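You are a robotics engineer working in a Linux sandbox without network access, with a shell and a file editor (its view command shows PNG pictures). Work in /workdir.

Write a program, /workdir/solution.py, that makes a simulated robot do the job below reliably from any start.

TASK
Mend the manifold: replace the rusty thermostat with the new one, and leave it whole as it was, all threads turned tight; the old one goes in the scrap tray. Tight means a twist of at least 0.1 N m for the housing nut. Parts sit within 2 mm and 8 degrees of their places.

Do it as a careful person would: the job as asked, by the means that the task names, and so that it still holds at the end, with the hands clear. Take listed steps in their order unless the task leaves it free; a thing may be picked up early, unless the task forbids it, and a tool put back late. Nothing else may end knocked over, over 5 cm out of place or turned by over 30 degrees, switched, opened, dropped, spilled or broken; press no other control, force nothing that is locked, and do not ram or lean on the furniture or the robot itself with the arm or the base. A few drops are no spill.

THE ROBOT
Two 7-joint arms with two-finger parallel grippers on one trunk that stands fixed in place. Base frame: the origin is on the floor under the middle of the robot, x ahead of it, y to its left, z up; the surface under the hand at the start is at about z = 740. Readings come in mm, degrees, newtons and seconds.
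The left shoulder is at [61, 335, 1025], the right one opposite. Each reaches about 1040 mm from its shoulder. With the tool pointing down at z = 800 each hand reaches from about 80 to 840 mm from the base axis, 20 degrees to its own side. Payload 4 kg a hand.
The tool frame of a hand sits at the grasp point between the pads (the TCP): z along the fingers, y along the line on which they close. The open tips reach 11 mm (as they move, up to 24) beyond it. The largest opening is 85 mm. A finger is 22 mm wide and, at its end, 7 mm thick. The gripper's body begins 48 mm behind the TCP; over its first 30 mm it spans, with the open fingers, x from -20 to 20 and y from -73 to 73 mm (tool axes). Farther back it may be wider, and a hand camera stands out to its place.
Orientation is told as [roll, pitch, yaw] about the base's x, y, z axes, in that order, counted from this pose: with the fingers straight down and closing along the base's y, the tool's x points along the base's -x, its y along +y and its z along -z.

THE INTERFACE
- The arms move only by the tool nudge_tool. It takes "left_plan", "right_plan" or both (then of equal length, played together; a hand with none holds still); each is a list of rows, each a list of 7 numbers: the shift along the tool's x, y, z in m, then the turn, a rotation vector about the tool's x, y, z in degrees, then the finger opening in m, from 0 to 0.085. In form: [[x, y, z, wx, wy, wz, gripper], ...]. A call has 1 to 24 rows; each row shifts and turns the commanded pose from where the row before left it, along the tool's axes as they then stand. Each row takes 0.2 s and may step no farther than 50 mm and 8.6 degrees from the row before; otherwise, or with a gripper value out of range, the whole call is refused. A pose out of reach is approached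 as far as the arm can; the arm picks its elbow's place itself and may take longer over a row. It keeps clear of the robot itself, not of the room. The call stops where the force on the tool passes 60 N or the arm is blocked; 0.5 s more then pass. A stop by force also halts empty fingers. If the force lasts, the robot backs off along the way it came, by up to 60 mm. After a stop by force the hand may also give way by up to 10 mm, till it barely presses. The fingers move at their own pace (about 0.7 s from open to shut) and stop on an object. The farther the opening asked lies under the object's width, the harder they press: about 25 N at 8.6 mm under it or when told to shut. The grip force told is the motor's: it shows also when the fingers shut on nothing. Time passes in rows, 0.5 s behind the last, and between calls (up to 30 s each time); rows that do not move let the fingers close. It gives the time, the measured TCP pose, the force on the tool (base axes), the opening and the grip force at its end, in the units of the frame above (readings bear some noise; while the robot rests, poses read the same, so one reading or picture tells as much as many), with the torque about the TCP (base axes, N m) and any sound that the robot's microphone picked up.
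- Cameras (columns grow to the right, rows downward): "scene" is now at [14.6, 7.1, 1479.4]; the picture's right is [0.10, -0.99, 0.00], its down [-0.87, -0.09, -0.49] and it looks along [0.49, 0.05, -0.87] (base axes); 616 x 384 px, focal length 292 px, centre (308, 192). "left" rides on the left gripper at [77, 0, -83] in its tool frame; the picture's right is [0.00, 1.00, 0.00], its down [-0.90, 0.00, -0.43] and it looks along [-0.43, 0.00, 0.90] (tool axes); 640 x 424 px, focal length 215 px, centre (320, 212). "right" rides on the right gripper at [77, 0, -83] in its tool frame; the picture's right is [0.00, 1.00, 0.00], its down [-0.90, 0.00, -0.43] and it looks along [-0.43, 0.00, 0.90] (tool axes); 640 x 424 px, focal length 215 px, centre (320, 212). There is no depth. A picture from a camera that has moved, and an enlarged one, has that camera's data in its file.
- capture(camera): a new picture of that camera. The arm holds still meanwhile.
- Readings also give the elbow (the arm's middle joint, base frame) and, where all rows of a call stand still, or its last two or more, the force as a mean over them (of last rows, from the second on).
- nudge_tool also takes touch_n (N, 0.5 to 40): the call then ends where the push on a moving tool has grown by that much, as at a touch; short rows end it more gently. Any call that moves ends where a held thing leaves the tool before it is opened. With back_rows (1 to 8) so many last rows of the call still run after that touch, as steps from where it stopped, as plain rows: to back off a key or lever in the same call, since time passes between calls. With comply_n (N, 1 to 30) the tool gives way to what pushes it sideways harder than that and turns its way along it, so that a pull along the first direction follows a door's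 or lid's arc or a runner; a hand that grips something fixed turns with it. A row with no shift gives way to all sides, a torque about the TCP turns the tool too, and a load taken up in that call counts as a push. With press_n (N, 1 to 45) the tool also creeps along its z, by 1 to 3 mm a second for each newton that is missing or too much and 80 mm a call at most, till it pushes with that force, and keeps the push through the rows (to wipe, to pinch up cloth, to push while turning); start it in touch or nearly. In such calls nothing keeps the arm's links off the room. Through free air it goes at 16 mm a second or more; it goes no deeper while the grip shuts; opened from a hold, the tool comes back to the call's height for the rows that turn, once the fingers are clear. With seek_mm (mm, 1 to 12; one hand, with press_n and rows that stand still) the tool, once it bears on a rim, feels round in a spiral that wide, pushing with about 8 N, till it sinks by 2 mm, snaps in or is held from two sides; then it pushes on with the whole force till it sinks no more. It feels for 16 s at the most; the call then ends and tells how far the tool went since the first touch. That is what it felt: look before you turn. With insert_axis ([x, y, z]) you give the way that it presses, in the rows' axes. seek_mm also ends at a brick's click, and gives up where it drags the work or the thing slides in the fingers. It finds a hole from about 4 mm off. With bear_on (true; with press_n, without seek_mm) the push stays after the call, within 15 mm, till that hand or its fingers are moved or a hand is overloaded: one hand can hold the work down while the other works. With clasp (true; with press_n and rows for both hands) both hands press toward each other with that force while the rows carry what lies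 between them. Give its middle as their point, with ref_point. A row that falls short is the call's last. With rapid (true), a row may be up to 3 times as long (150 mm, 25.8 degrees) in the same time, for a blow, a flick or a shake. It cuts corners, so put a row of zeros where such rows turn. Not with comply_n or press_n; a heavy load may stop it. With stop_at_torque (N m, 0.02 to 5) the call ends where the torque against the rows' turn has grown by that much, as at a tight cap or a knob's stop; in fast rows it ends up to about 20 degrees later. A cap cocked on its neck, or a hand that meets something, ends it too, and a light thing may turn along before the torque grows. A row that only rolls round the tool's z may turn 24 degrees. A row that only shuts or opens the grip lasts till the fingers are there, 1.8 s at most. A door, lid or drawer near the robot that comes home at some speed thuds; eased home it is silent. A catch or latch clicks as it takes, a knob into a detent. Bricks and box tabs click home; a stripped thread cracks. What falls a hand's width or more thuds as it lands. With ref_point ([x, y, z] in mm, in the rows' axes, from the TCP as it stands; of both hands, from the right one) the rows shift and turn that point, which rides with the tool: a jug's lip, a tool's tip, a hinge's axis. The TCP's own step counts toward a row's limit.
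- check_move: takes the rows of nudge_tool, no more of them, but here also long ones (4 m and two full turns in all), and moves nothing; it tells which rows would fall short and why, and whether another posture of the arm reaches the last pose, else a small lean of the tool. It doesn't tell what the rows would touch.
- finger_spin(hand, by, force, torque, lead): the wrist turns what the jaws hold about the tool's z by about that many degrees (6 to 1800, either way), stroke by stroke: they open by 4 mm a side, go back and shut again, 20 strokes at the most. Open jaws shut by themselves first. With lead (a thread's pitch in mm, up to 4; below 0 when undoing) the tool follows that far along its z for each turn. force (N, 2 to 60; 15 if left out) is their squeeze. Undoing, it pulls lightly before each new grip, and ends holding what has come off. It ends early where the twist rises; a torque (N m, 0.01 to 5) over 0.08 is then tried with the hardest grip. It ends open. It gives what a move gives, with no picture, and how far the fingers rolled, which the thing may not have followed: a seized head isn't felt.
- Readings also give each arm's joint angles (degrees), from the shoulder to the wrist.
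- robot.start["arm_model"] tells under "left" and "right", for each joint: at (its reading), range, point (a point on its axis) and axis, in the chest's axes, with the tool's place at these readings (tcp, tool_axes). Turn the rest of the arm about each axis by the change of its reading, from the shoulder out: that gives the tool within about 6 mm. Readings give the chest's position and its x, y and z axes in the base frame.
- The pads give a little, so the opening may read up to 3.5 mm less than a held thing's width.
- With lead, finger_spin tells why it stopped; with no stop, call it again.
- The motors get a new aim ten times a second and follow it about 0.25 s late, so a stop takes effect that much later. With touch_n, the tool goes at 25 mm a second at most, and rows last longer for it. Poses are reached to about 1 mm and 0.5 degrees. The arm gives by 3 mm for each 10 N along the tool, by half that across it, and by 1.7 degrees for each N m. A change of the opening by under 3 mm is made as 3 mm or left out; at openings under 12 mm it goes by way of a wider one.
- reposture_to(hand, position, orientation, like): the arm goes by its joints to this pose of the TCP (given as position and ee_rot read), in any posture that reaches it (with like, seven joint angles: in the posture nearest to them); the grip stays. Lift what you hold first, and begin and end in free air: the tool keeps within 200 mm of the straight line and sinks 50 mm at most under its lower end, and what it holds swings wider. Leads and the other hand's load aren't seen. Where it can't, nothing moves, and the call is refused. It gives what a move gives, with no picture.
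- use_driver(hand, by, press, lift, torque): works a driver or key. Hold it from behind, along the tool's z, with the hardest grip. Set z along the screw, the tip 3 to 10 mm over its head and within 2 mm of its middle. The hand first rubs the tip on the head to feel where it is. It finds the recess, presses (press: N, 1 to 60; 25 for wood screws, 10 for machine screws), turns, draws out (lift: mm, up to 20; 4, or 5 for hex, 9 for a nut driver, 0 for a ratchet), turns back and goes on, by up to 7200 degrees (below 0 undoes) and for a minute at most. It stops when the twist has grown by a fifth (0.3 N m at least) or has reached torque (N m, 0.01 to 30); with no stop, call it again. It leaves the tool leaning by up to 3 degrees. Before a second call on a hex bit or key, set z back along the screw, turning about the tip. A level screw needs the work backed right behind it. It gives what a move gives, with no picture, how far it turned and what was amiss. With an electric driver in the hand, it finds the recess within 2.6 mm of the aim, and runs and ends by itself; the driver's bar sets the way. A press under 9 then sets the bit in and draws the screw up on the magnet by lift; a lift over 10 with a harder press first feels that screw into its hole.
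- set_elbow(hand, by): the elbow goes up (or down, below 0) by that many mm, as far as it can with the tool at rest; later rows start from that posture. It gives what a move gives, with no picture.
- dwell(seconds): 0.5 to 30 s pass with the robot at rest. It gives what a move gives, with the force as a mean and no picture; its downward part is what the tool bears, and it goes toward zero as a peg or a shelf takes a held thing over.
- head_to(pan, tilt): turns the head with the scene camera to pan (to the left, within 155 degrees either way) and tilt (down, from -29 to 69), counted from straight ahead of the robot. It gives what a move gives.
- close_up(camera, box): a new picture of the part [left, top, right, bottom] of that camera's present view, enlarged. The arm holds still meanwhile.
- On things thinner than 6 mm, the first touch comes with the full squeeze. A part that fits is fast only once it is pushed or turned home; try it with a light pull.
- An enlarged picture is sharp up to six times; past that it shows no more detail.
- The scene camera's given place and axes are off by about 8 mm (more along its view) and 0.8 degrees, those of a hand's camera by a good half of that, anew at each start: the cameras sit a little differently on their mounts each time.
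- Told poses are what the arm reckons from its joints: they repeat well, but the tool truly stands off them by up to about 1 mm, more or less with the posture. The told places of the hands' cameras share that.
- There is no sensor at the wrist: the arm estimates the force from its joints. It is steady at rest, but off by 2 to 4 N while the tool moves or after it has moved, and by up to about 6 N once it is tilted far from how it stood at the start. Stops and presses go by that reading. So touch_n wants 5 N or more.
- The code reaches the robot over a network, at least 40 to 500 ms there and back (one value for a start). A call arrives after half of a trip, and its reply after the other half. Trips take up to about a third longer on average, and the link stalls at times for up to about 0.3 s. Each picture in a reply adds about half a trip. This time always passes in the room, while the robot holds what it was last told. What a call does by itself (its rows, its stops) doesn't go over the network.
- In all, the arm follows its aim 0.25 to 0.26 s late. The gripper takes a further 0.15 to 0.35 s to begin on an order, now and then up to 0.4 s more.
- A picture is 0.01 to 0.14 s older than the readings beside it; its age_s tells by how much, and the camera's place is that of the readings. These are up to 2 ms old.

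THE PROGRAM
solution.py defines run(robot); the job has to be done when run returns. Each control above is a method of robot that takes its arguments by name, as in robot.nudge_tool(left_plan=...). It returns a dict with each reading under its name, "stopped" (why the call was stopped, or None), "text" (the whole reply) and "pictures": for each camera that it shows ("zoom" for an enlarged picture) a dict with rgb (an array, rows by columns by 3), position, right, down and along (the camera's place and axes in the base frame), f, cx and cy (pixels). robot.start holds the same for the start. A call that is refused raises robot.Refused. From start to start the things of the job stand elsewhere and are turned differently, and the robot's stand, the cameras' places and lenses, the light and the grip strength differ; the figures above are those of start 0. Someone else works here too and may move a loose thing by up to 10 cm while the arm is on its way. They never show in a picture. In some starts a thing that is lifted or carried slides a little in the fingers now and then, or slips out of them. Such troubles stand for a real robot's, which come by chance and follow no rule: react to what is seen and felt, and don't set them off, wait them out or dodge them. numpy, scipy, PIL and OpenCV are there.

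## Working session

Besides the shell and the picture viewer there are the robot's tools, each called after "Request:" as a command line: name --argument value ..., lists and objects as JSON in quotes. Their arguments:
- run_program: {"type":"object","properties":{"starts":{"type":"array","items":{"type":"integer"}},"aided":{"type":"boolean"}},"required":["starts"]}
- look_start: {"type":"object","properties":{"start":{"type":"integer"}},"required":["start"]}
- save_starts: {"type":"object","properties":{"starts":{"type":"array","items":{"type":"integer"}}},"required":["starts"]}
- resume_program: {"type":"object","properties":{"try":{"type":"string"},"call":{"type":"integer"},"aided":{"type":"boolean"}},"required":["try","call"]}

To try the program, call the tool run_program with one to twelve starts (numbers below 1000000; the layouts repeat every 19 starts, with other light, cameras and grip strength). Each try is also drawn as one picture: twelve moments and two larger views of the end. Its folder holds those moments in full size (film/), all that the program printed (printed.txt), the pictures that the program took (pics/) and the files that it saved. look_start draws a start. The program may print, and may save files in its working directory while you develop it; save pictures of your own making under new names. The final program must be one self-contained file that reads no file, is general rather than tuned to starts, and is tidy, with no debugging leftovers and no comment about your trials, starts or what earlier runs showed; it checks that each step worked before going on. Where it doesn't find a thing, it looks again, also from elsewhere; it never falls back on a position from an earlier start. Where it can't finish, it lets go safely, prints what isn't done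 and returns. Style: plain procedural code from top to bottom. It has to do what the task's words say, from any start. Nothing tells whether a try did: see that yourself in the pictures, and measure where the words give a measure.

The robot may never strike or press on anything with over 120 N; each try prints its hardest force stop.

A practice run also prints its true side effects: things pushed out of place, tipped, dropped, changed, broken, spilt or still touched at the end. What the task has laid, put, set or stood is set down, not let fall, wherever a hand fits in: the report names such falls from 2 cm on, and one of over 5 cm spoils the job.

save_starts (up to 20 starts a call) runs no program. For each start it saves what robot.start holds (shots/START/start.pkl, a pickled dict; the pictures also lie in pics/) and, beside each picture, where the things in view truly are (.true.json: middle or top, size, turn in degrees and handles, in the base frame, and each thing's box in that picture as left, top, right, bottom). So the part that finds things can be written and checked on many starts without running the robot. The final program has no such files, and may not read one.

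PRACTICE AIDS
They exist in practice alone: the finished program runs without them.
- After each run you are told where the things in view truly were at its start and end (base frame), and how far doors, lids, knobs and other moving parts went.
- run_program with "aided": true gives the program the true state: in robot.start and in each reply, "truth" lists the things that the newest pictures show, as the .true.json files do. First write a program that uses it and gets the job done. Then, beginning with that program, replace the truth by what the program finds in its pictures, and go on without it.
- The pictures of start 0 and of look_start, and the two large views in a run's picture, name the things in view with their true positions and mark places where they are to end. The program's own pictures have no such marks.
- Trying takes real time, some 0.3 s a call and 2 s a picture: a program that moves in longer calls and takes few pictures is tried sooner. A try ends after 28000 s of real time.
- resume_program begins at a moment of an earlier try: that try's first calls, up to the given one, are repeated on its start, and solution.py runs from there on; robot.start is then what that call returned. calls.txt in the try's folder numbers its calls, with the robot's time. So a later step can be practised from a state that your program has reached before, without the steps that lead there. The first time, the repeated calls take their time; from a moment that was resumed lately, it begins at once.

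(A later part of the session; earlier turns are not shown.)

Request:
run_program --starts '[5,3,7,8,9,12,15,2]' --aided true

```text
start 5: the program ran to its end; ended at 1329 s after 566 calls; force stops 0; side effects: none; picture: runs/018_start5/film.png
truly, at the start (base frame, mm): water manifold middle [383.0, -84.0, 785.0], turned -159.0 degrees; thermostat middle [415.0, 217.0, 773.0], turned 112.0 degrees; thermostat housing middle [385.0, -91.0, 845.0], turned -159.0 degrees; housing nut middle [429.0, -74.0, 827.0], turned -159.0 degrees; housing nut middle [341.0, -108.0, 827.0], turned -159.0 degrees; rusty thermostat middle [385.0, -91.0, 805.0], turned -159.0 degrees; scrap tray top [366.0, -399.0, 744.0], turned -110.0 degrees; thermostat leaflet middle [643.0, -44.0, 873.0], turned -85.0 degrees; scrap tray middle [366.0, -399.0, 754.0], turned -110.0 degrees; spare part board middle [447.0, 179.0, 760.0], turned -79.0 degrees
truly, at the end (base frame, mm): water manifold middle [383.0, -84.0, 785.0], turned -159.0 degrees; thermostat middle [386.0, -91.0, 805.0], turned -160.0 degrees; thermostat housing middle [386.0, -91.0, 845.0], turned -160.0 degrees; housing nut middle [429.0, -75.0, 827.0], turned -126.0 degrees; housing nut middle [341.0, -108.0, 827.0], turned -126.0 degrees; rusty thermostat middle [367.0, -398.0, 768.0], turned -150.0 degrees; scrap tray top [366.0, -399.0, 744.0], turned -110.0 degrees; scrap tray middle [366.0, -399.0, 754.0], turned -110.0 degrees; red plug middle [437.0, 517.0, 748.0], turned 0.0 degrees; red plug middle [472.0, 552.0, 748.0], turned 0.0 degrees; red plug middle [507.0, 522.0, 748.0], turned 0.0 degrees; red plug middle [542.0, 557.0, 748.0], turned 0.0 degrees; black plug middle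 [577.0, 567.0, 748.0], turned 0.0 degrees; spare part board middle [447.0, 179.0, 760.0], turned -79.0 degrees
 -0.05  0.  ]  | w 12.9 g 44.8 J [62, 33, 41, 101, -26, 55, 38]
1025.3 r lowered [-0.11 -0.6  -1.77]  | w 12.9 g 45.1 J [58, 34, 37, 105, -30, 48, 44]
1029.1 r tug 0.0  | w 12.9 g 45.3 J [71, 39, 54, 106, -39, 52, -9]
1036.8 r seat 0.3 0.62 score 0.62 at [385.93 -91.69 812.  ] tilt 0.0 yaw 20.3 | w 19.9 g 0.0 J [87, 22, 60, 116, -23, 56, -9]
1045.3 r nut on stud score 0.89 at [429.53 -74.93 829.69] tilt 0.0 yaw 169.7 | off [0.53 0.07 0.19] tilt 0 dyaw -0 | w 19.9 g 0.1 J [74, 37, 63, 98, -35, 67, -26]
1237.0 r down 822.19  | w 14.8 g 44.9 J [56, 35, 32, 103, -24, 49, -22]
1243.2 r seat 0.31 0.66 score 0.66 at [385.88 -91.59 812.  ] tilt 0.0 yaw 20.3 | w 18.3 g 0.1 J [63, 15, 29, 116, -9, 52, -11]
1251.8 r nut on stud score 0.91 at [429.65 -74.94 822.4 ] tilt 0.0 yaw 25.2 | off [0.65 0.06 0.9 ] tilt 0 dyaw 0 | w 18.3 g 0.1 J [46, 26, 16, 97, -8, 58, 39]
1251.8 r STEP tighten the first nut  | w 18.3 g 0.1 J [46, 26, 16, 97, -8, 58, 39]
1256.7 r seat 0.32 0.67 score 0.67 at [386.09 -91.58 812.  ] tilt 0.0 yaw 20.3 | w 18.3 g 0.0 J [59, 14, 26, 116, -8, 51, 0]
1268.6 r nut on stud score 0.89 at [ 341.56 -108.27  821.97] tilt 0.0 yaw 84.0 | off [ 0.56 -0.27  0.47] tilt 0 dyaw -1 | w 18.3 g 0.1 J [94, 45, 94, 115, -46, 75, -54]
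1282.3 r twist 0.34 [(0, 12.9, 0.3), (4, 13.3, 0.43), (8, 13.7, 0.52), (12, 14.0, 0.55)] 0.15  | w 18.7 g 0.1 J [58, 25, 26, 120, -17, 39, -9]
1284.5 r STEP tighten the second nut  | w 18.7 g 0.0 J [61, 18, 29, 115, -11, 49, -14]
1287.8 r seat 0.32 0.66 score 0.66 at [385.89 -91.63 812.  ] tilt 0.0 yaw 20.2 | w 18.7 g 0.0 J [60, 14, 26, 116, -8, 51, -5]
1296.6 r nut on stud score 0.91 at [429.28 -74.96 821.89] tilt 0.0 yaw 144.9 | off [0.28 0.04 0.39] tilt 0 dyaw -0 | w 18.7 g 0.1 J [45, 26, 15, 97, -8, 58, 38]
1309.5 r twist 0.34 [(0, 12.9, 0.17), (4, 13.3, 0.57), (8, 13.7, 0.48), (12, 14.0, 0.51)] 0.23  | w 18.7 g 0.1 J [65, 39, 48, 104, -36, 54, 11]
1311.7 r STEP see that the rusty thermostat is still in the tray  | w 18.7 g 0.0 J [68, 34, 51, 100, -30, 61, 6]
1315.0 r tray [ 366.5  -398.86  750.  ]  | w 18.7 g 0.0 J [95, 11, 115, 118, -10, 67, -17]
1319.1 r locate rusty thermostat [ 367.69 -398.06  772.02] score 0.70 at [ 367.91 -398.26  772.34] tilt 0.0 yaw 30.1 | off [ 0.91 -0.26  0.34] tilt 0 dyaw 0 | w 18.7 g 0.0 J [111, -20, 113, 122, 23, 53, -42]
Done: the new thermostat is in, both nuts are tight and the rusty one is in the scrap tray.
1328.4 r repostured [ 379.6 -440.2 1069.8] None  | w 18.7 g 0.1 J [-11, 4, 9, 98, -1, 78, 0]

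start 3: the program ran to its end; ended at 905 s after 510 calls; force stops 0; side effects: none; picture: runs/018_start3/film.png
truly, at the start (base frame, mm): water manifold middle [368.0, -96.0, 785.0], turned -92.0 degrees; thermostat middle [391.0, 247.0, 774.0], turned -122.0 degrees; thermostat housing middle [375.0, -96.0, 845.0], turned -92.0 degrees; housing nut middle [377.0, -49.0, 827.0], turned -92.0 degrees; housing nut middle [374.0, -143.0, 827.0], turned -92.0 degrees; scrap tray top [410.0, -349.0, 744.0], turned -99.0 degrees; thermostat leaflet middle [631.0, -64.0, 873.0], turned -80.0 degrees; scrap tray middle [410.0, -349.0, 754.0], turned -99.0 degrees; spare part board middle [365.0, 280.0, 760.0], turned -84.0 degrees
truly, at the end (base frame, mm): water manifold middle [368.0, -96.0, 785.0], turned -92.0 degrees; thermostat housing middle [375.0, -95.0, 845.0], turned -92.0 degrees; housing nut middle [353.0, 43.0, 745.0], turned -82.0 degrees; housing nut middle [373.0, -143.0, 827.0], turned -51.0 degrees; rusty thermostat middle [411.0, -347.0, 768.0], turned -120.0 degrees; scrap tray top [410.0, -349.0, 744.0], turned -99.0 degrees; scrap tray middle [410.0, -349.0, 754.0], turned -99.0 degrees; red plug middle [437.0, 567.0, 748.0], turned 0.0 degrees; spare part board middle [365.0, 280.0, 760.0], turned -84.0 degrees; red plug middle [507.0, 572.0, 748.0], turned 0.0 degrees; red plug middle [472.0, 602.0, 748.0], turned 0.0 degrees; red plug middle [542.0, 607.0, 748.0], turned 0.0 degrees; black plug middle [577.0, 617.0, 748.0], turned 0.0 degrees; orange t-shirt middle [388.0, -720.0, 751.0], its own corners (two of the hem, then the upper outer ends) [[546.0, -674.0, 748.0], [546.0, -766.0, 750.0], [443.0, -820.0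, 750.0], [443.0, -619.0, 750.0]], the middle of its top edge [571.0, -719.0, 742.0], 29% lying open
 g 0.1 J [49, 23, 10, 102, -5, 56, -38]
 847.2 r locate second nut [345.95  14.7  911.51] score 0.55 at [336.48  14.91 916.67] tilt 89.7 yaw -136.0 | off [-12.67 -32.02 171.7 ] tilt 0 dyaw -24 | w 8.1 g 0.1 J [49, 26, -2, 97, 2, 58, -7]
Trouble: the second nut will not stand up
 851.1 r seat 0.29 0.66 score 0.66 at [374.4  -95.21 812.  ] tilt 0.0 yaw 88.2 | w 8.1 g 0.1 J [36, 13, 0, 117, 0, 50, 2]
 857.0 r nut on stud score 0.34 at [379.11 -47.15 818.89] tilt 0.0 yaw 25.1 | off [ 6.11 95.85 -2.61] tilt 0 dyaw -14 | w 8.1 g 0.1 J [49, 23, 10, 102, -5, 56, -39]
 860.8 r locate second nut [340.33  10.98 916.7 ] score 0.56 at [329.82  10.39 926.24] tilt 89.7 yaw 45.8 | off [-39.26 149.53  99.27] tilt 0 dyaw 7 | w 8.1 g 0.0 J [49, 25, -3, 98, 2, 57, -6]
Trouble: the second nut will not stand up
 864.5 r seat 0.31 0.66 score 0.66 at [374.38 -95.15 812.  ] tilt 0.0 yaw 88.4 | w 8.1 g 0.0 J [36, 12, 0, 118, 0, 50, 2]
 870.4 r nut on stud score 0.34 at [379.23 -46.93 818.97] tilt 0.0 yaw 26.9 | off [ 6.23 96.07 -2.53] tilt 0 dyaw -12 | w 8.1 g 0.1 J [49, 23, 10, 102, -5, 56, -38]
 874.2 r locate second nut [333.74   6.53 926.27] score 0.58 at [328.85   9.26 931.31] tilt 89.4 yaw 45.9 | off [-40.17 148.46 104.36] tilt 0 dyaw 7 | w 8.1 g 0.1 J [49, 24, -2, 99, 1, 56, -7]
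Trouble: the second nut will not stand up
 878.0 r seat 0.31 0.67 score 0.67 at [374.44 -95.11 812.  ] tilt 0.0 yaw 88.2 | w 8.1 g 0.0 J [37, 12, 0, 117, 0, 50, 2]
 884.0 r nut on stud score 0.33 at [379.13 -47.22 818.46] tilt 0.0 yaw 12.3 | off [ 6.13 95.78 -3.04] tilt 0 dyaw -27 | w 8.1 g 0.1 J [49, 23, 10, 102, -5, 56, -38]
 887.7 r locate second nut [332.83   5.46 931.36] score 0.57 at [344.06  10.08 934.21] tilt 89.8 yaw 56.5 | off [-24.36 150.04 107.22] tilt 0 dyaw 18 | w 8.1 g 0.0 J [49, 24, -3, 100, 2, 56, -7]
Trouble: the second nut will not stand up
 891.4 r seat 0.3 0.68 score 0.68 at [374.14 -95.14 812.  ] tilt 0.0 yaw 88.2 | w 8.1 g 0.1 J [37, 12, 0, 118, 0, 50, 2]
 897.3 r nut on stud score 0.27 at [374.3  -44.5  821.21] tilt 0.0 yaw -0.4 | off [ 1.3  98.5  -0.29] tilt 0 dyaw 21 | w 8.1 g 0.2 J [49, 23, 10, 102, -5, 56, -38]
 901.2 r locate second nut [348.64   7.04 934.22] score 0.55 at [345.57  11.7  942.89] tilt 85.4 yaw 39.2 | off [-23.72 150.66 116.33] tilt 0 dyaw 0 | w 8.1 g 0.0 J [48, 25, -2, 98, 1, 57, -6]
Trouble: the second nut will not stand up
Not done: put the second nut back; tighten the first nut; tighten the second nut; see that the rusty thermostat is still in the tray

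start 7: the program ran to its end; ended at 1096 s after 574 calls; force stops 0; side effects: none; picture: runs/018_start7/film.png
truly, at the start (base frame, mm): water manifold middle [491.0, 45.0, 785.0], turned -67.0 degrees; thermostat middle [513.0, 459.0, 777.0], turned -63.0 degrees; thermostat housing middle [498.0, 48.0, 845.0], turned -67.0 degrees; housing nut middle [480.0, 91.0, 827.0], turned -67.0 degrees; housing nut middle [516.0, 4.0, 827.0], turned -67.0 degrees; scrap tray top [469.0, -210.0, 744.0], turned -70.0 degrees; scrap tray middle [469.0, -210.0, 754.0], turned -70.0 degrees
truly, at the end (base frame, mm): water manifold middle [490.0, 45.0, 785.0], turned -67.0 degrees; thermostat housing middle [498.0, 47.0, 845.0], turned -67.0 degrees; housing nut middle [479.0, 91.0, 827.0], turned -177.0 degrees; housing nut middle [516.0, 4.0, 827.0], turned -12.0 degrees; rusty thermostat middle [469.0, -212.0, 768.0], turned -60.0 degrees; scrap tray top [469.0, -210.0, 744.0], turned -70.0 degrees; spare part board middle [513.0, 459.0, 760.0], turned -63.0 degrees; orange t-shirt middle [488.0, -570.0, 751.0], its own corners (two of the hem, then the upper outer ends) [[645.0, -524.0, 748.0], [645.0, -616.0, 750.0], [543.0, -670.0, 750.0], [543.0, -469.0, 750.0]], the middle of its top edge [671.0, -570.0, 742.0], 29% lying open; scrap tray middle [469.0, -210.0, 754.0], turned -70.0 degrees
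7  0.93] tilt 0 dyaw -0 | w 20.0 g 0.0 J [63, 48, 39, 64, -28, 78, 41]
 998.7 r down 822.93  | w 14.1 g 40.0 J [75, 64, 73, 71, -60, 84, 74]
1005.7 r seat 0.32 0.66 score 0.66 at [496.91  47.09 812.  ] tilt 0.0 yaw 113.1 | w 18.9 g 0.1 J [82, 62, 90, 82, -62, 94, 8]
1011.5 r nut on stud score 0.91 at [478.05  90.72 822.45] tilt 0.0 yaw 34.4 | off [-0.95 -0.28  0.95] tilt 0 dyaw -1 | w 18.9 g 0.1 J [74, 61, 78, 65, -59, 93, 56]
1011.5 r STEP tighten the first nut  | w 18.9 g 0.1 J [74, 61, 78, 65, -59, 93, 56]
1015.5 r seat 0.31 0.67 score 0.67 at [496.57  47.45 812.  ] tilt 0.0 yaw 113.0 | w 18.9 g 0.0 J [82, 62, 90, 82, -62, 94, 8]
1021.6 r nut on stud score 0.89 at [515.12   4.5  823.18] tilt 0.0 yaw 78.8 | off [-0.88  0.5   1.68] tilt 0 dyaw -0 | w 18.9 g 0.0 J [70, 62, 86, 72, -62, 94, 26]
1032.1 r twist 0.3 [(0, 12.9, 0.21), (4, 13.3, 0.51), (8, 13.7, 0.48), (12, 14.1, 0.54)] 0.16  | w 18.9 g 0.0 J [71, 73, 92, 78, -74, 95, -45]
1033.8 r STEP tighten the second nut  | w 18.9 g 0.0 J [70, 69, 94, 74, -70, 100, -47]
1037.5 r seat 0.32 0.68 score 0.68 at [496.8   47.29 812.  ] tilt 0.0 yaw 113.0 | w 18.9 g 0.1 J [82, 61, 88, 80, -61, 93, -4]
1043.4 r nut on stud score 0.79 at [478.21  91.29 823.77] tilt 0.0 yaw 35.3 | off [-0.79  0.29  2.27] tilt 0 dyaw 0 | w 18.9 g 0.0 J [74, 59, 75, 65, -56, 91, 55]
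1055.4 r twist 0.3 [(0, 13.3, 0.22), (4, 13.3, 0.35), (8, 13.7, 0.41), (12, 14.1, 0.41)] 0.04  | w 18.9 g 0.0 J [77, 75, 92, 71, -76, 97, -101]
1062.1 r seat 0.33 0.68 score 0.68 at [496.35  47.14 812.  ] tilt 0.0 yaw 113.1 | w 18.9 g 0.1 J [81, 57, 82, 81, -56, 88, -2]
1068.3 r nut on stud score 0.91 at [478.08  91.02 822.67] tilt 0.0 yaw 33.6 | off [-0.92  0.02  1.17] tilt 0 dyaw -0 | w 18.9 g 0.1 J [72, 56, 68, 65, -51, 87, 53]
1080.2 r twist 0.3 [(0, 12.9, 0.12), (4, 13.3, 0.41), (8, 13.7, 0.44), (12, 14.1, 0.44)] 0.05  | w 19.2 g 0.1 J [77, 73, 88, 71, -73, 94, -104]
1082.0 r STEP see that the rusty thermostat is still in the tray  | w 19.2 g 0.1 J [76, 68, 91, 67, -70, 99, -106]
1085.0 r tray [ 466.73 -211.6   750.  ]  | w 18.9 g 0.1 J [78, 27, 81, 102, -28, 75, -10]
1087.7 r locate rusty thermostat [ 468.14 -211.72  771.38] score 0.81 at [ 467.9  -211.67  771.72] tilt 0.0 yaw 119.7 | off [-1.1   0.33 -0.28] tilt 0 dyaw -0 | w 18.9 g 0.1 J [60, 36, 68, 103, -37, 67, 4]
Done: the new thermostat is in, both nuts are tight and the rusty one is in the scrap tray.
1095.6 r repostured [ 380.2 -439.9 1069.1] None  | w 18.9 g 0.1 J [-9, 4, 11, 98, -1, 78, 2]

start 8: the program ran to its end; ended at 1191 s after 604 calls; force stops 0; side effects: none; picture: runs/018_start8/film.png
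truly, at the start (base frame, mm): water manifold middle [311.0, 106.0, 785.0], turned -83.0 degrees; thermostat middle [480.0, 344.0, 763.0], turned -164.0 degrees; thermostat housing middle [318.0, 107.0, 845.0], turned -83.0 degrees; housing nut middle [312.0, 153.0, 827.0], turned -83.0 degrees; housing nut middle [324.0, 60.0, 827.0], turned -83.0 degrees; rusty thermostat middle [318.0, 107.0, 805.0], turned -83.0 degrees; scrap tray top [382.0, -242.0, 744.0], turned -86.0 degrees; thermostat leaflet middle [623.0, 85.0, 873.0], turned -81.0 degrees; spare part board middle [393.0, 358.0, 760.0], turned -92.0 degrees; scrap tray middle [382.0, -242.0, 754.0], turned -86.0 degrees
truly, at the end (base frame, mm): water manifold middle [311.0, 106.0, 785.0], turned -83.0 degrees; thermostat housing middle [318.0, 107.0, 845.0], turned -83.0 degrees; housing nut middle [312.0, 154.0, 827.0], turned -43.0 degrees; housing nut middle [324.0, 60.0, 827.0], turned -46.0 degrees; rusty thermostat middle [382.0, -241.0, 768.0], turned -120.0 degrees; scrap tray top [382.0, -242.0, 744.0], turned -86.0 degrees; spare part board middle [393.0, 358.0, 760.0], turned -92.0 degrees; orange t-shirt middle [388.0, -620.0, 751.0], its own corners (two of the hem, then the upper outer ends) [[546.0, -574.0, 748.0], [546.0, -666.0, 750.0], [443.0, -720.0, 750.0], [443.0, -519.0, 750.0]], the middle of its top edge [571.0, -619.0, 742.0], 29% lying open; scrap tray middle [382.0, -242.0, 754.0], turned -86.0 degrees; red plug middle [437.0, 667.0, 748.0], turned 0.0 degrees; red plug middle [507.0, 672.0, 748.0], turned 0.0 degrees; red plug middle [472.0, 702.0, 748.0], turned 0.0 degrees
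ff [ 1.58 -1.16 -2.41] tilt 0 dyaw -2 | w 12.7 g 37.0 J [62, 40, -1, 79, 1, 60, 64]
 938.2 r stud 0.58 [ 0.12 -0.03  0.  ]  | w 12.7 g 37.0 J [62, 40, -1, 79, 1, 60, 64]
 943.9 r lowered [ 0.07 -0.36 -1.91]  | w 12.7 g 36.2 J [62, 42, -2, 81, 2, 57, 66]
 946.1 r tug 0.0  | w 12.7 g 36.6 J [85, 47, 42, 82, -33, 64, 32]
 952.1 r seat 0.34 0.6 score 0.60 at [318.06 107.5  812.  ] tilt 0.0 yaw 97.2 | w 20.0 g 0.1 J [96, 34, 54, 97, -30, 64, 4]
 958.7 r nut on stud score 0.83 at [312.48 153.86 828.83] tilt 0.0 yaw 8.7 | off [ 0.48 -0.14 -0.67] tilt 0 dyaw -0 | w 20.0 g 0.1 J [92, 47, 58, 77, -40, 78, -26]
1122.6 r down 821.43  | w 14.0 g 36.9 J [75, 44, 22, 82, -18, 58, 49]
1128.8 r seat 0.36 0.64 score 0.64 at [317.99 107.37 812.  ] tilt 0.0 yaw 97.3 | w 18.8 g 0.0 J [85, 29, 36, 97, -19, 61, 5]
1135.4 r nut on stud score 0.85 at [312.37 153.71 821.29] tilt 0.0 yaw 108.3 | off [ 0.37 -0.29 -0.21] tilt 0 dyaw 0 | w 18.8 g 0.1 J [86, 42, 44, 77, -30, 73, -33]
1135.4 r STEP tighten the first nut  | w 18.8 g 0.1 J [86, 42, 44, 77, -30, 73, -33]
1139.2 r seat 0.3 0.6 score 0.60 at [318.05 107.63 812.  ] tilt 0.0 yaw 97.2 | w 18.8 g 0.1 J [89, 30, 40, 97, -22, 61, -5]
1145.8 r nut on stud score 0.87 at [324.35  60.73 821.15] tilt 0.0 yaw 104.8 | off [ 0.35  0.73 -0.35] tilt 0 dyaw -0 | w 18.8 g 0.2 J [92, 38, 59, 93, -35, 69, -62]
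1157.6 r twist 0.28 [(0, 12.7, 0.06), (4, 13.2, 0.37), (8, 13.6, 0.3), (12, 14.0, 0.27)] -0.03  | w 18.8 g 0.0 J [28, 44, -46, 96, 37, 56, 6]
1159.4 r STEP tighten the second nut  | w 18.8 g 0.0 J [26, 39, -49, 92, 32, 64, 9]
1162.0 r seat 0.31 0.63 score 0.63 at [318.05 107.21 812.  ] tilt 0.0 yaw 97.4 | w 18.8 g 0.2 J [25, 36, -49, 94, 29, 64, 5]
1168.8 r nut on stud score 0.86 at [312.58 153.39 821.51] tilt 0.0 yaw 168.2 | off [ 0.58 -0.61  0.01] tilt 0 dyaw 0 | w 18.8 g 0.1 J [43, 43, -38, 74, 27, 71, -29]
1179.7 r twist 0.28 [(0, 12.7, 0.01), (4, 13.2, 0.3), (8, 13.6, 0.4), (12, 14.0, 0.34)] -0.03  | w 18.8 g 0.0 J [39, 52, -46, 80, 39, 65, 5]
1181.5 r STEP see that the rusty thermostat is still in the tray  | w 18.8 g 0.1 J [38, 48, -49, 76, 36, 72, 8]
1185.0 r tray [ 381.32 -243.5   750.  ]  | w 18.8 g 0.0 J [-35, 1, -44, 114, 0, 66, 32]
1188.1 r locate rusty thermostat [ 381.88 -240.59  771.04] score 0.71 at [ 381.74 -240.33  770.98] tilt 0.0 yaw 59.6 | off [-0.26  0.67 -1.02] tilt 0 dyaw -0 | w 18.8 g 0.0 J [-11, 15, -32, 116, 10, 51, -12]
Done: the new thermostat is in, both nuts are tight and the rusty one is in the scrap tray.

start 9: the program ran to its end; ended at 1417 s after 604 calls; force stops 0; side effects: none; picture: runs/018_start9/film.png
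truly, at the start (base frame, mm): water manifold middle [474.0, 12.0, 785.0], turned -86.0 degrees; thermostat middle [491.0, 391.0, 765.0], turned -28.0 degrees; thermostat housing middle [482.0, 13.0, 845.0], turned -86.0 degrees; housing nut middle [479.0, 59.0, 827.0], turned -86.0 degrees; housing nut middle [484.0, -34.0, 827.0], turned -86.0 degrees; scrap tray top [487.0, -195.0, 744.0], turned -76.0 degrees; spare part board middle [467.0, 330.0, 760.0], turned -125.0 degrees; scrap tray middle [487.0, -195.0, 754.0], turned -76.0 degrees; thermostat leaflet middle [727.0, 57.0, 873.0], turned -100.0 degrees
truly, at the end (base frame, mm): water manifold middle [474.0, 12.0, 785.0], turned -86.0 degrees; thermostat housing middle [482.0, 13.0, 845.0], turned -87.0 degrees; housing nut middle [479.0, 60.0, 827.0], turned 7.0 degrees; housing nut middle [485.0, -34.0, 827.0], turned -49.0 degrees; rusty thermostat middle [487.0, -193.0, 768.0], turned -90.0 degrees; scrap tray top [487.0, -194.0, 744.0], turned -76.0 degrees; spare part board middle [467.0, 330.0, 760.0], turned -125.0 degrees; orange t-shirt middle [438.0, -620.0, 751.0], its own corners (two of the hem, then the upper outer ends) [[596.0, -574.0, 748.0], [596.0, -666.0, 750.0], [493.0, -720.0, 750.0], [493.0, -519.0, 750.0]], the middle of its top edge [621.0, -619.0, 742.0], 29% lying open; red plug middle [487.0, 667.0, 748.0], turned 0.0 degrees; scrap tray middle [487.0, -194.0, 754.0], turned -76.0 degrees; red plug middle [557.0, 672.0, 748.0], turned 0.0 degrees; red plug middle [522.0, 702.0, 748.0], turned 0.0 degrees
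 stud score 0.90 at [478.9   60.04 822.33] tilt 0.0 yaw 98.6 | off [-0.1   0.04  0.83] tilt 0 dyaw -0 | w 19.2 g 0.1 J [70, 52, 62, 70, -44, 82, 34]
1313.7 r STEP tighten the first nut  | w 19.2 g 0.1 J [70, 52, 62, 70, -44, 82, 34]
1318.6 r seat 0.33 0.66 score 0.66 at [482.31  13.39 812.  ] tilt 0.0 yaw 93.2 | w 19.2 g 0.1 J [81, 48, 73, 89, -46, 78, 7]
1327.0 r nut on stud score 0.90 at [484.78 -33.92 822.99] tilt 0.0 yaw 102.3 | off [-0.22  0.08  1.49] tilt 0 dyaw 0 | w 19.2 g 0.0 J [73, 55, 82, 84, -55, 86, -34]
1340.4 r twist 0.33 [(0, 12.7, -0.12), (4, 13.1, 0.26), (8, 13.7, 0.25), (12, 14.1, 0.18)] -0.09  | w 18.8 g 0.1 J [74, 67, 86, 89, -67, 87, -76]
1342.7 r STEP tighten the second nut  | w 18.8 g 0.1 J [74, 62, 90, 85, -62, 92, -78]
1347.8 r seat 0.32 0.69 score 0.69 at [482.38  13.41 812.  ] tilt 0.0 yaw 93.2 | w 18.8 g 0.1 J [83, 52, 79, 86, -52, 83, -10]
1350.6 r drift [ 1.04 -0.74 -0.5 ] [-0.21  0.19 -0.09]  | w 18.8 g 0.0 J [73, 56, 72, 70, -52, 87, -6]
1356.0 r nut on stud score 0.80 at [479.35  60.16 823.5 ] tilt 0.0 yaw 38.1 | off [0.35 0.16 2.  ] tilt 0 dyaw -1 | w 18.8 g 0.1 J [71, 53, 65, 70, -47, 84, 36]
1367.8 r twist 0.34 [(0, 13.1, 0.01), (4, 13.7, 0.21), (8, 14.1, 0.18)] -0.07  | w 19.6 g 0.1 J [68, 54, 53, 75, -43, 71, 76]
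1374.9 r seat 0.32 0.66 score 0.66 at [482.32  13.58 812.  ] tilt 0.0 yaw 93.1 | w 19.6 g 0.1 J [82, 50, 77, 90, -49, 80, 11]
1378.0 r drift [ 1.25 -0.71 -0.3 ] [-0.01  0.1  -0.04]  | w 19.6 g 0.0 J [73, 57, 74, 70, -54, 88, -6]
1383.5 r nut on stud score 0.91 at [478.83  59.83 821.86] tilt 0.0 yaw 38.4 | off [-0.17 -0.17  0.36] tilt 0 dyaw 0 | w 19.6 g 0.1 J [72, 54, 66, 70, -48, 84, 36]
1386.7 r drift [ 1.27 -0.23 -0.1 ] [ 0.    0.   -0.06]  | w 19.6 g 0.1 J [67, 49, 50, 72, -37, 76, 80]
1397.0 r twist 0.33 [(0, 12.7, 0.05), (4, 13.1, 0.29), (8, 13.7, 0.21), (12, 14.1, 0.21)] -0.07  | w 18.8 g 0.2 J [68, 54, 51, 75, -42, 71, 73]
1399.3 r STEP see that the rusty thermostat is still in the tray  | w 18.8 g 0.0 J [68, 50, 53, 71, -39, 77, 70]
1403.1 r tray [ 487.13 -194.63  750.  ]  | w 18.8 g 0.2 J [76, 36, 90, 99, -37, 82, 11]
1407.2 r locate rusty thermostat [ 486.6  -192.34  772.87] score 0.80 at [ 486.62 -192.5   771.89] tilt 0.0 yaw 89.8 | off [-0.38  0.5  -0.11] tilt 0 dyaw -0 | w 18.8 g 0.0 J [63, 48, 82, 98, -48, 78, 5]
Done: the new thermostat is in, both nuts are tight and the rusty one is in the scrap tray.
1416.8 r repostured [ 380.7 -440.  1070. ] None  | w 18.8 g 0.0 J [-12, 4, 7, 98, 0, 78, 2]

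start 12: the program ran to its end; ended at 1228 s after 571 calls; force stops 0; side effects: none; picture: runs/018_start12/film.png
truly, at the start (base frame, mm): water manifold middle [411.0, -57.0, 785.0], turned -51.0 degrees; thermostat middle [399.0, 322.0, 774.0], turned 13.0 degrees; thermostat housing middle [417.0, -52.0, 845.0], turned -51.0 degrees; housing nut middle [387.0, -16.0, 827.0], turned -51.0 degrees; housing nut middle [447.0, -89.0, 827.0], turned -51.0 degrees; rusty thermostat middle [417.0, -52.0, 805.0], turned -51.0 degrees; scrap tray top [402.0, -302.0, 744.0], turned -108.0 degrees; thermostat leaflet middle [650.0, -37.0, 873.0], turned -93.0 degrees; spare part board middle [394.0, 280.0, 760.0], turned -115.0 degrees; scrap tray middle [402.0, -302.0, 754.0], turned -108.0 degrees
truly, at the end (base frame, mm): water manifold middle [411.0, -57.0, 785.0], turned -51.0 degrees; thermostat housing middle [417.0, -52.0, 845.0], turned -51.0 degrees; housing nut middle [387.0, -16.0, 827.0], turned -75.0 degrees; housing nut middle [447.0, -89.0, 827.0], turned 105.0 degrees; rusty thermostat middle [404.0, -302.0, 768.0], turned -60.0 degrees; scrap tray top [402.0, -302.0, 744.0], turned -108.0 degrees; scrap tray middle [402.0, -302.0, 754.0], turned -108.0 degrees; spare part board middle [394.0, 280.0, 760.0], turned -115.0 degrees; red plug middle [437.0, 617.0, 748.0], turned 0.0 degrees; red plug middle [507.0, 622.0, 748.0], turned 0.0 degrees; orange t-shirt middle [388.0, -670.0, 751.0], its own corners (two of the hem, then the upper outer ends) [[545.0, -624.0, 748.0], [545.0, -716.0, 750.0], [443.0, -770.0, 750.0], [443.0, -569.0, 750.0]], the middle of its top edge [571.0, -670.0, 742.0], 29% lying open;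 red plug middle [472.0, 652.0, 748.0], turned 0.0 degrees; red plug middle [542.0, 657.0, 748.0], turned 0.0 degrees; black plug middle [577.0, 667.0, 748.0], turned 0.0 degrees
-0.6 ] [-0.12 -0.19  0.02]  | w 18.8 g 0.0 J [62, 28, 27, 96, -14, 59, 53]
1159.3 r nut on stud score 0.88 at [387.25 -16.11 822.23] tilt 0.0 yaw 75.9 | off [ 0.25 -0.11  0.73] tilt 0 dyaw -0 | w 18.8 g 0.0 J [62, 28, 27, 96, -14, 59, 53]
1159.3 r STEP tighten the first nut  | w 18.8 g 0.0 J [62, 28, 27, 96, -14, 59, 53]
1162.7 r drift [ 1.03 -0.2  -1.1 ] [ 0.13 -0.05  0.01]  | w 18.8 g 0.0 J [71, 23, 43, 108, -19, 56, 5]
1164.0 r seat 0.33 0.67 score 0.67 at [416.76 -52.69 812.  ] tilt 0.0 yaw 128.9 | w 18.8 g 0.1 J [71, 23, 43, 108, -19, 56, 5]
1166.7 r drift [ 0.93 -0.83 -1.5 ] [-0.19  0.12 -0.2 ]  | w 18.8 g 0.1 J [64, 33, 49, 96, -27, 64, -12]
1170.4 r drift [ 1.73 -0.03 -1.3 ] [-0.02 -0.14  0.  ]  | w 18.8 g 0.1 J [57, 30, 38, 96, -20, 61, 26]
1170.4 r resync [ 1.73 -0.03 -1.3 ] [-0.02 -0.14  0.  ]  | w 18.8 g 0.1 J [57, 30, 38, 96, -20, 61, 26]
1171.7 r nut on stud score 0.88 at [446.87 -88.65 822.48] tilt 0.0 yaw 74.7 | off [-0.13  0.35  0.98] tilt 0 dyaw -0 | w 18.8 g 0.1 J [57, 30, 38, 96, -20, 61, 26]
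1183.4 r twist 0.32 [(0, 12.9, -0.02), (4, 13.7, 0.26), (8, 14.0, 0.17)] -0.07  | w 18.5 g 0.1 J [74, 54, 75, 102, -55, 71, -36]
1185.3 r STEP tighten the second nut  | w 18.5 g 0.1 J [76, 49, 80, 98, -50, 77, -40]
1187.7 r drift [-1.03 -0.07  0.7 ] [-0.09  0.11  0.01]  | w 18.5 g 0.1 J [91, 38, 76, 105, -40, 69, -11]
1189.0 r seat 0.33 0.68 score 0.68 at [416.67 -52.55 812.  ] tilt 0.0 yaw 129.1 | w 18.5 g 0.1 J [91, 38, 76, 105, -40, 69, -11]
1197.1 r nut on stud score 0.91 at [387.34 -15.92 822.81] tilt 0.0 yaw 135.8 | off [0.34 0.08 1.31] tilt 0 dyaw -0 | w 18.5 g 0.1 J [75, 32, 48, 97, -26, 63, 65]
1211.4 r twist 0.32 [(0, 13.2, 0.06), (4, 13.2, 0.35), (8, 13.7, 0.23), (12, 14.0, 0.19), (16, 14.3, 0.24)] -0.03  | w 19.3 g 0.1 J [88, 61, 85, 103, -62, 80, -49]
1213.3 r STEP see that the rusty thermostat is still in the tray  | w 19.3 g 0.1 J [89, 56, 90, 99, -57, 85, -52]
1216.2 r tray [ 403.09 -301.74  750.  ]  | w 19.3 g 0.1 J [84, 32, 106, 113, -31, 79, -16]
1219.8 r locate rusty thermostat [ 403.55 -301.63  771.86] score 0.82 at [ 403.45 -301.56  771.71] tilt 0.0 yaw 119.9 | off [-0.55  0.44 -0.29] tilt 0 dyaw -0 | w 19.3 g 0.0 J [62, 34, 85, 117, -38, 65, 0]
Done: the new thermostat is in, both nuts are tight and the rusty one is in the scrap tray.
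1222.9 r drift [-1.1 -0.2  0.7] [-0.04  0.31 -0.13]  | w 19.3 g 0.2 J [51, 25, 101, 99, -24, 86, -11]
1228.2 r repostured [ 379.8 -440.  1069.4] None  | w 19.3 g 0.0 J [-13, 4, 7, 98, 0, 78, 2]

start 15: the program ran to its end; ended at 1319 s after 613 calls; force stops 0; side effects: none; picture: runs/018_start15/film.png
truly, at the start (base frame, mm): water manifold middle [462.0, -41.0, 785.0], turned -141.0 degrees; thermostat middle [482.0, 327.0, 765.0], turned -104.0 degrees; thermostat housing middle [467.0, -47.0, 845.0], turned -141.0 degrees; housing nut middle [504.0, -18.0, 827.0], turned -141.0 degrees; housing nut middle [430.0, -77.0, 827.0], turned -141.0 degrees; scrap tray top [509.0, -277.0, 744.0], turned -85.0 degrees; scrap tray middle [509.0, -277.0, 754.0], turned -85.0 degrees
truly, at the end (base frame, mm): water manifold middle [462.0, -41.0, 785.0], turned -142.0 degrees; thermostat housing middle [467.0, -48.0, 845.0], turned -142.0 degrees; housing nut middle [504.0, -18.0, 827.0], turned -107.0 degrees; housing nut middle [430.0, -76.0, 827.0], turned -110.0 degrees; rusty thermostat middle [509.0, -275.0, 768.0], turned -150.0 degrees; scrap tray top [509.0, -277.0, 744.0], turned -85.0 degrees; spare part board middle [545.0, 341.0, 760.0], turned -84.0 degrees; scrap tray middle [509.0, -277.0, 754.0], turned -85.0 degrees; red plug middle [537.0, 617.0, 748.0], turned 0.0 degrees; orange t-shirt middle [488.0, -670.0, 751.0], its own corners (two of the hem, then the upper outer ends) [[645.0, -624.0, 748.0], [645.0, -716.0, 750.0], [543.0, -770.0, 750.0], [543.0, -569.0, 750.0]], the middle of its top edge [671.0, -670.0, 742.0], 29% lying open; red plug middle [572.0, 652.0, 748.0], turned 0.0 degrees; red plug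 middle [607.0, 622.0, 748.0], turned 0.0 degrees
0 J [-11, 50, -78, 96, 50, 76, -10]
1060.5 r drift [ 0.43 -0.87  0.8 ] [-0.14  0.02  0.05]  | w 19.9 g 0.2 J [5, 54, -66, 75, 48, 81, -30]
1061.8 r nut on stud score 0.88 at [503.74 -17.95 829.  ] tilt 0.0 yaw 8.3 | off [-0.26  0.05 -0.5 ] tilt 0 dyaw 0 | w 19.9 g 0.0 J [5, 54, -66, 75, 48, 81, -30]
1240.4 r down 821.5  | w 14.8 g 41.0 J [55, 46, 37, 83, -30, 61, -4]
1246.0 r seat 0.35 0.64 score 0.64 at [466.71 -47.55 812.  ] tilt 0.0 yaw 38.4 | w 18.7 g 0.0 J [65, 28, 40, 100, -21, 60, -3]
1252.6 r drift [ 0.38 -1.17  0.7 ] [-0.23 -0.19  0.05]  | w 18.7 g 0.0 J [53, 39, 32, 77, -21, 69, 19]
1253.9 r nut on stud score 0.84 at [503.81 -17.7  822.41] tilt 0.0 yaw 165.1 | off [-0.19  0.3   0.91] tilt 0 dyaw 1 | w 18.7 g 0.0 J [53, 39, 32, 77, -21, 69, 19]
1253.9 r STEP tighten the first nut  | w 18.7 g 0.0 J [53, 39, 32, 77, -21, 69, 19]
1258.2 r seat 0.35 0.64 score 0.64 at [466.86 -47.42 812.  ] tilt 0.0 yaw 38.4 | w 18.7 g 0.0 J [64, 28, 40, 100, -20, 60, 1]
1267.1 r nut on stud score 0.88 at [430.27 -76.28 822.51] tilt 0.0 yaw 40.9 | off [ 0.27 -0.28  1.01] tilt 0 dyaw -0 | w 18.7 g 0.0 J [76, 40, 69, 98, -40, 70, -93]
1280.3 r twist 0.3 [(0, 12.9, 0.02), (4, 13.3, 0.33), (8, 13.7, 0.23), (12, 14.0, 0.43)] -0.15  | w 18.7 g 0.1 J [12, 37, -34, 101, 27, 50, -30]
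1282.4 r STEP tighten the second nut  | w 18.7 g 0.1 J [10, 32, -37, 97, 22, 58, -26]
1285.8 r seat 0.36 0.61 score 0.61 at [467.22 -47.7  812.  ] tilt 0.0 yaw 38.3 | w 18.7 g 0.0 J [2, 32, -45, 97, 26, 62, -1]
1292.6 r drift [ 0.49 -1.03 -0.5 ] [-0.01 -0.1  -0.  ]  | w 18.7 g 0.0 J [10, 46, -49, 75, 34, 74, 24]
1294.0 r nut on stud score 0.90 at [503.81 -17.53 822.43] tilt 0.0 yaw 104.3 | off [-0.19  0.47  0.93] tilt 0 dyaw 0 | w 18.7 g 0.0 J [10, 46, -48, 75, 34, 74, 24]
1306.2 r twist 0.31 [(0, 12.9, 0.13), (4, 13.3, 0.49), (8, 13.7, 0.29), (12, 14.0, 0.36)] 0.06  | w 18.7 g 0.0 J [26, 43, -15, 82, 12, 57, -12]
1308.3 r STEP see that the rusty thermostat is still in the tray  | w 18.7 g 0.0 J [26, 39, -16, 78, 11, 65, -11]
1311.2 r tray [ 507.79 -276.55  750.  ]  | w 18.7 g 0.1 J [-3, 14, -10, 98, 3, 68, 7]
1313.6 r drift [ 0.37 -1.17  0.  ] [-0.03  0.2  -0.19]  | w 18.7 g 0.2 J [1, 27, -8, 96, 4, 58, -1]
1315.0 r locate rusty thermostat [ 508.13 -274.33  771.04] score 0.67 at [ 508.13 -274.45  771.35] tilt 0.0 yaw 29.8 | off [-0.87  0.55 -0.65] tilt 0 dyaw -0 | w 18.7 g 0.0 J [1, 27, -8, 96, 4, 58, -1]
Done: the new thermostat is in, both nuts are tight and the rusty one is in the scrap tray.

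start 2: the program ran to its end; ended at 1088 s after 571 calls; force stops 0; side effects: none; picture: runs/018_start2/film.png
truly, at the start (base frame, mm): water manifold middle [368.0, -120.0, 785.0], turned -121.0 degrees; thermostat middle [425.0, 252.0, 773.0], turned 95.0 degrees; thermostat housing middle [374.0, -124.0, 845.0], turned -121.0 degrees; housing nut middle [398.0, -83.0, 827.0], turned -121.0 degrees; housing nut middle [350.0, -164.0, 827.0], turned -121.0 degrees; rusty thermostat middle [374.0, -124.0, 805.0], turned -121.0 degrees; scrap tray top [435.0, -359.0, 744.0], turned -125.0 degrees; scrap tray middle [435.0, -359.0, 754.0], turned -125.0 degrees; thermostat leaflet middle [659.0, -81.0, 873.0], turned -86.0 degrees; spare part board middle [393.0, 213.0, 760.0], turned -71.0 degrees
truly, at the end (base frame, mm): water manifold middle [368.0, -120.0, 785.0], turned -121.0 degrees; thermostat housing middle [374.0, -123.0, 845.0], turned -121.0 degrees; housing nut middle [398.0, -83.0, 827.0], turned -19.0 degrees; housing nut middle [350.0, -164.0, 827.0], turned -22.0 degrees; rusty thermostat middle [434.0, -359.0, 768.0], turned -150.0 degrees; scrap tray top [435.0, -359.0, 744.0], turned -125.0 degrees; red plug middle [437.0, 517.0, 748.0], turned 0.0 degrees; scrap tray middle [435.0, -359.0, 754.0], turned -125.0 degrees; red plug middle [472.0, 552.0, 748.0], turned 0.0 degrees; red plug middle [507.0, 522.0, 748.0], turned 0.0 degrees; red plug middle [542.0, 557.0, 748.0], turned 0.0 degrees; spare part board middle [393.0, 213.0, 760.0], turned -71.0 degrees; black plug middle [577.0, 567.0, 748.0], turned 0.0 degrees
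ilt 0.0 yaw 148.0 | off [-0.59  0.76  0.53] tilt 0 dyaw -1 | w 12.8 g 33.0 J [39, 26, 4, 106, -2, 48, 56]
 849.6 r stud 0.57 [-0.4  -0.27  0.  ]  | w 12.8 g 33.0 J [39, 26, 4, 106, -2, 48, 56]
 854.5 r lowered [-0.47 -0.09  0.23]  | w 12.8 g 32.3 J [39, 28, 4, 108, -2, 44, 57]
 856.5 r tug 0.1  | w 12.8 g 32.2 J [68, 35, 47, 109, -32, 51, 25]
 862.0 r seat 0.33 0.62 score 0.62 at [ 374.58 -122.53  812.  ] tilt 0.0 yaw 59.4 | w 20.5 g 0.1 J [90, 18, 65, 120, -21, 54, -6]
 867.8 r nut on stud score 0.85 at [398.09 -82.61 829.31] tilt 0.0 yaw 30.3 | off [ 0.09  0.39 -0.19] tilt 0 dyaw -1 | w 20.5 g 0.1 J [80, 35, 68, 104, -36, 66, -30]
1027.1 r down 821.92  | w 14.0 g 33.2 J [38, 29, 2, 108, -2, 42, 25]
1031.9 r seat 0.31 0.64 score 0.64 at [ 374.55 -122.59  812.  ] tilt 0.0 yaw 59.3 | w 19.2 g 0.0 J [39, 11, 7, 120, -2, 50, 2]
1037.6 r nut on stud score 0.90 at [398.12 -82.58 822.71] tilt 0.0 yaw 131.0 | off [0.12 0.42 1.21] tilt 0 dyaw 0 | w 19.2 g 0.1 J [35, 23, -1, 102, 1, 55, 22]
1037.6 r STEP tighten the first nut  | w 19.2 g 0.1 J [35, 23, -1, 102, 1, 55, 22]
1040.8 r seat 0.3 0.63 score 0.63 at [ 374.44 -122.42  812.  ] tilt 0.0 yaw 59.3 | w 19.2 g 0.0 J [36, 11, 4, 120, -1, 50, 2]
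1047.7 r nut on stud score 0.91 at [ 350.03 -163.53  822.39] tilt 0.0 yaw 68.5 | off [0.03 0.47 0.89] tilt 0 dyaw -1 | w 19.2 g 0.0 J [50, 13, 25, 118, -7, 50, -97]
1058.4 r twist 0.25 [(0, 12.8, 0.06), (4, 13.5, 0.4), (8, 14.0, 0.38)] 0.13  | w 18.8 g 0.1 J [-11, 34, -57, 122, 41, 46, -12]
1060.2 r STEP tighten the second nut  | w 18.8 g 0.1 J [-18, 28, -65, 117, 32, 54, -3]
1062.6 r seat 0.29 0.65 score 0.65 at [ 374.67 -122.49  812.  ] tilt 0.0 yaw 59.3 | w 18.8 g 0.1 J [-25, 28, -71, 116, 31, 58, 6]
1068.3 r nut on stud score 0.90 at [398.03 -82.6  822.11] tilt 0.0 yaw 10.7 | off [0.03 0.4  0.61] tilt 0 dyaw -0 | w 18.8 g 0.1 J [-6, 42, -71, 101, 43, 70, 28]
1077.7 r twist 0.25 [(0, 12.8, 0.09), (4, 13.2, 0.43), (8, 14.0, 0.35)] 0.18  | w 18.8 g 0.0 J [11, 35, -37, 107, 28, 47, 0]
1079.5 r STEP see that the rusty thermostat is still in the tray  | w 18.8 g 0.1 J [8, 30, -41, 103, 23, 56, 5]
1082.2 r tray [ 434.75 -358.9   750.  ]  | w 18.8 g 0.0 J [-32, 6, -26, 109, 3, 66, 22]
1084.9 r locate rusty thermostat [ 434.51 -358.01  771.9 ] score 0.73 at [ 434.1  -358.16  771.55] tilt 0.0 yaw 30.1 | off [ 0.1   0.84 -0.45] tilt 0 dyaw 0 | w 18.8 g 0.1 J [-24, 20, -26, 109, 10, 54, -8]
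Done: the new thermostat is in, both nuts are tight and the rusty one is in the scrap tray.
```

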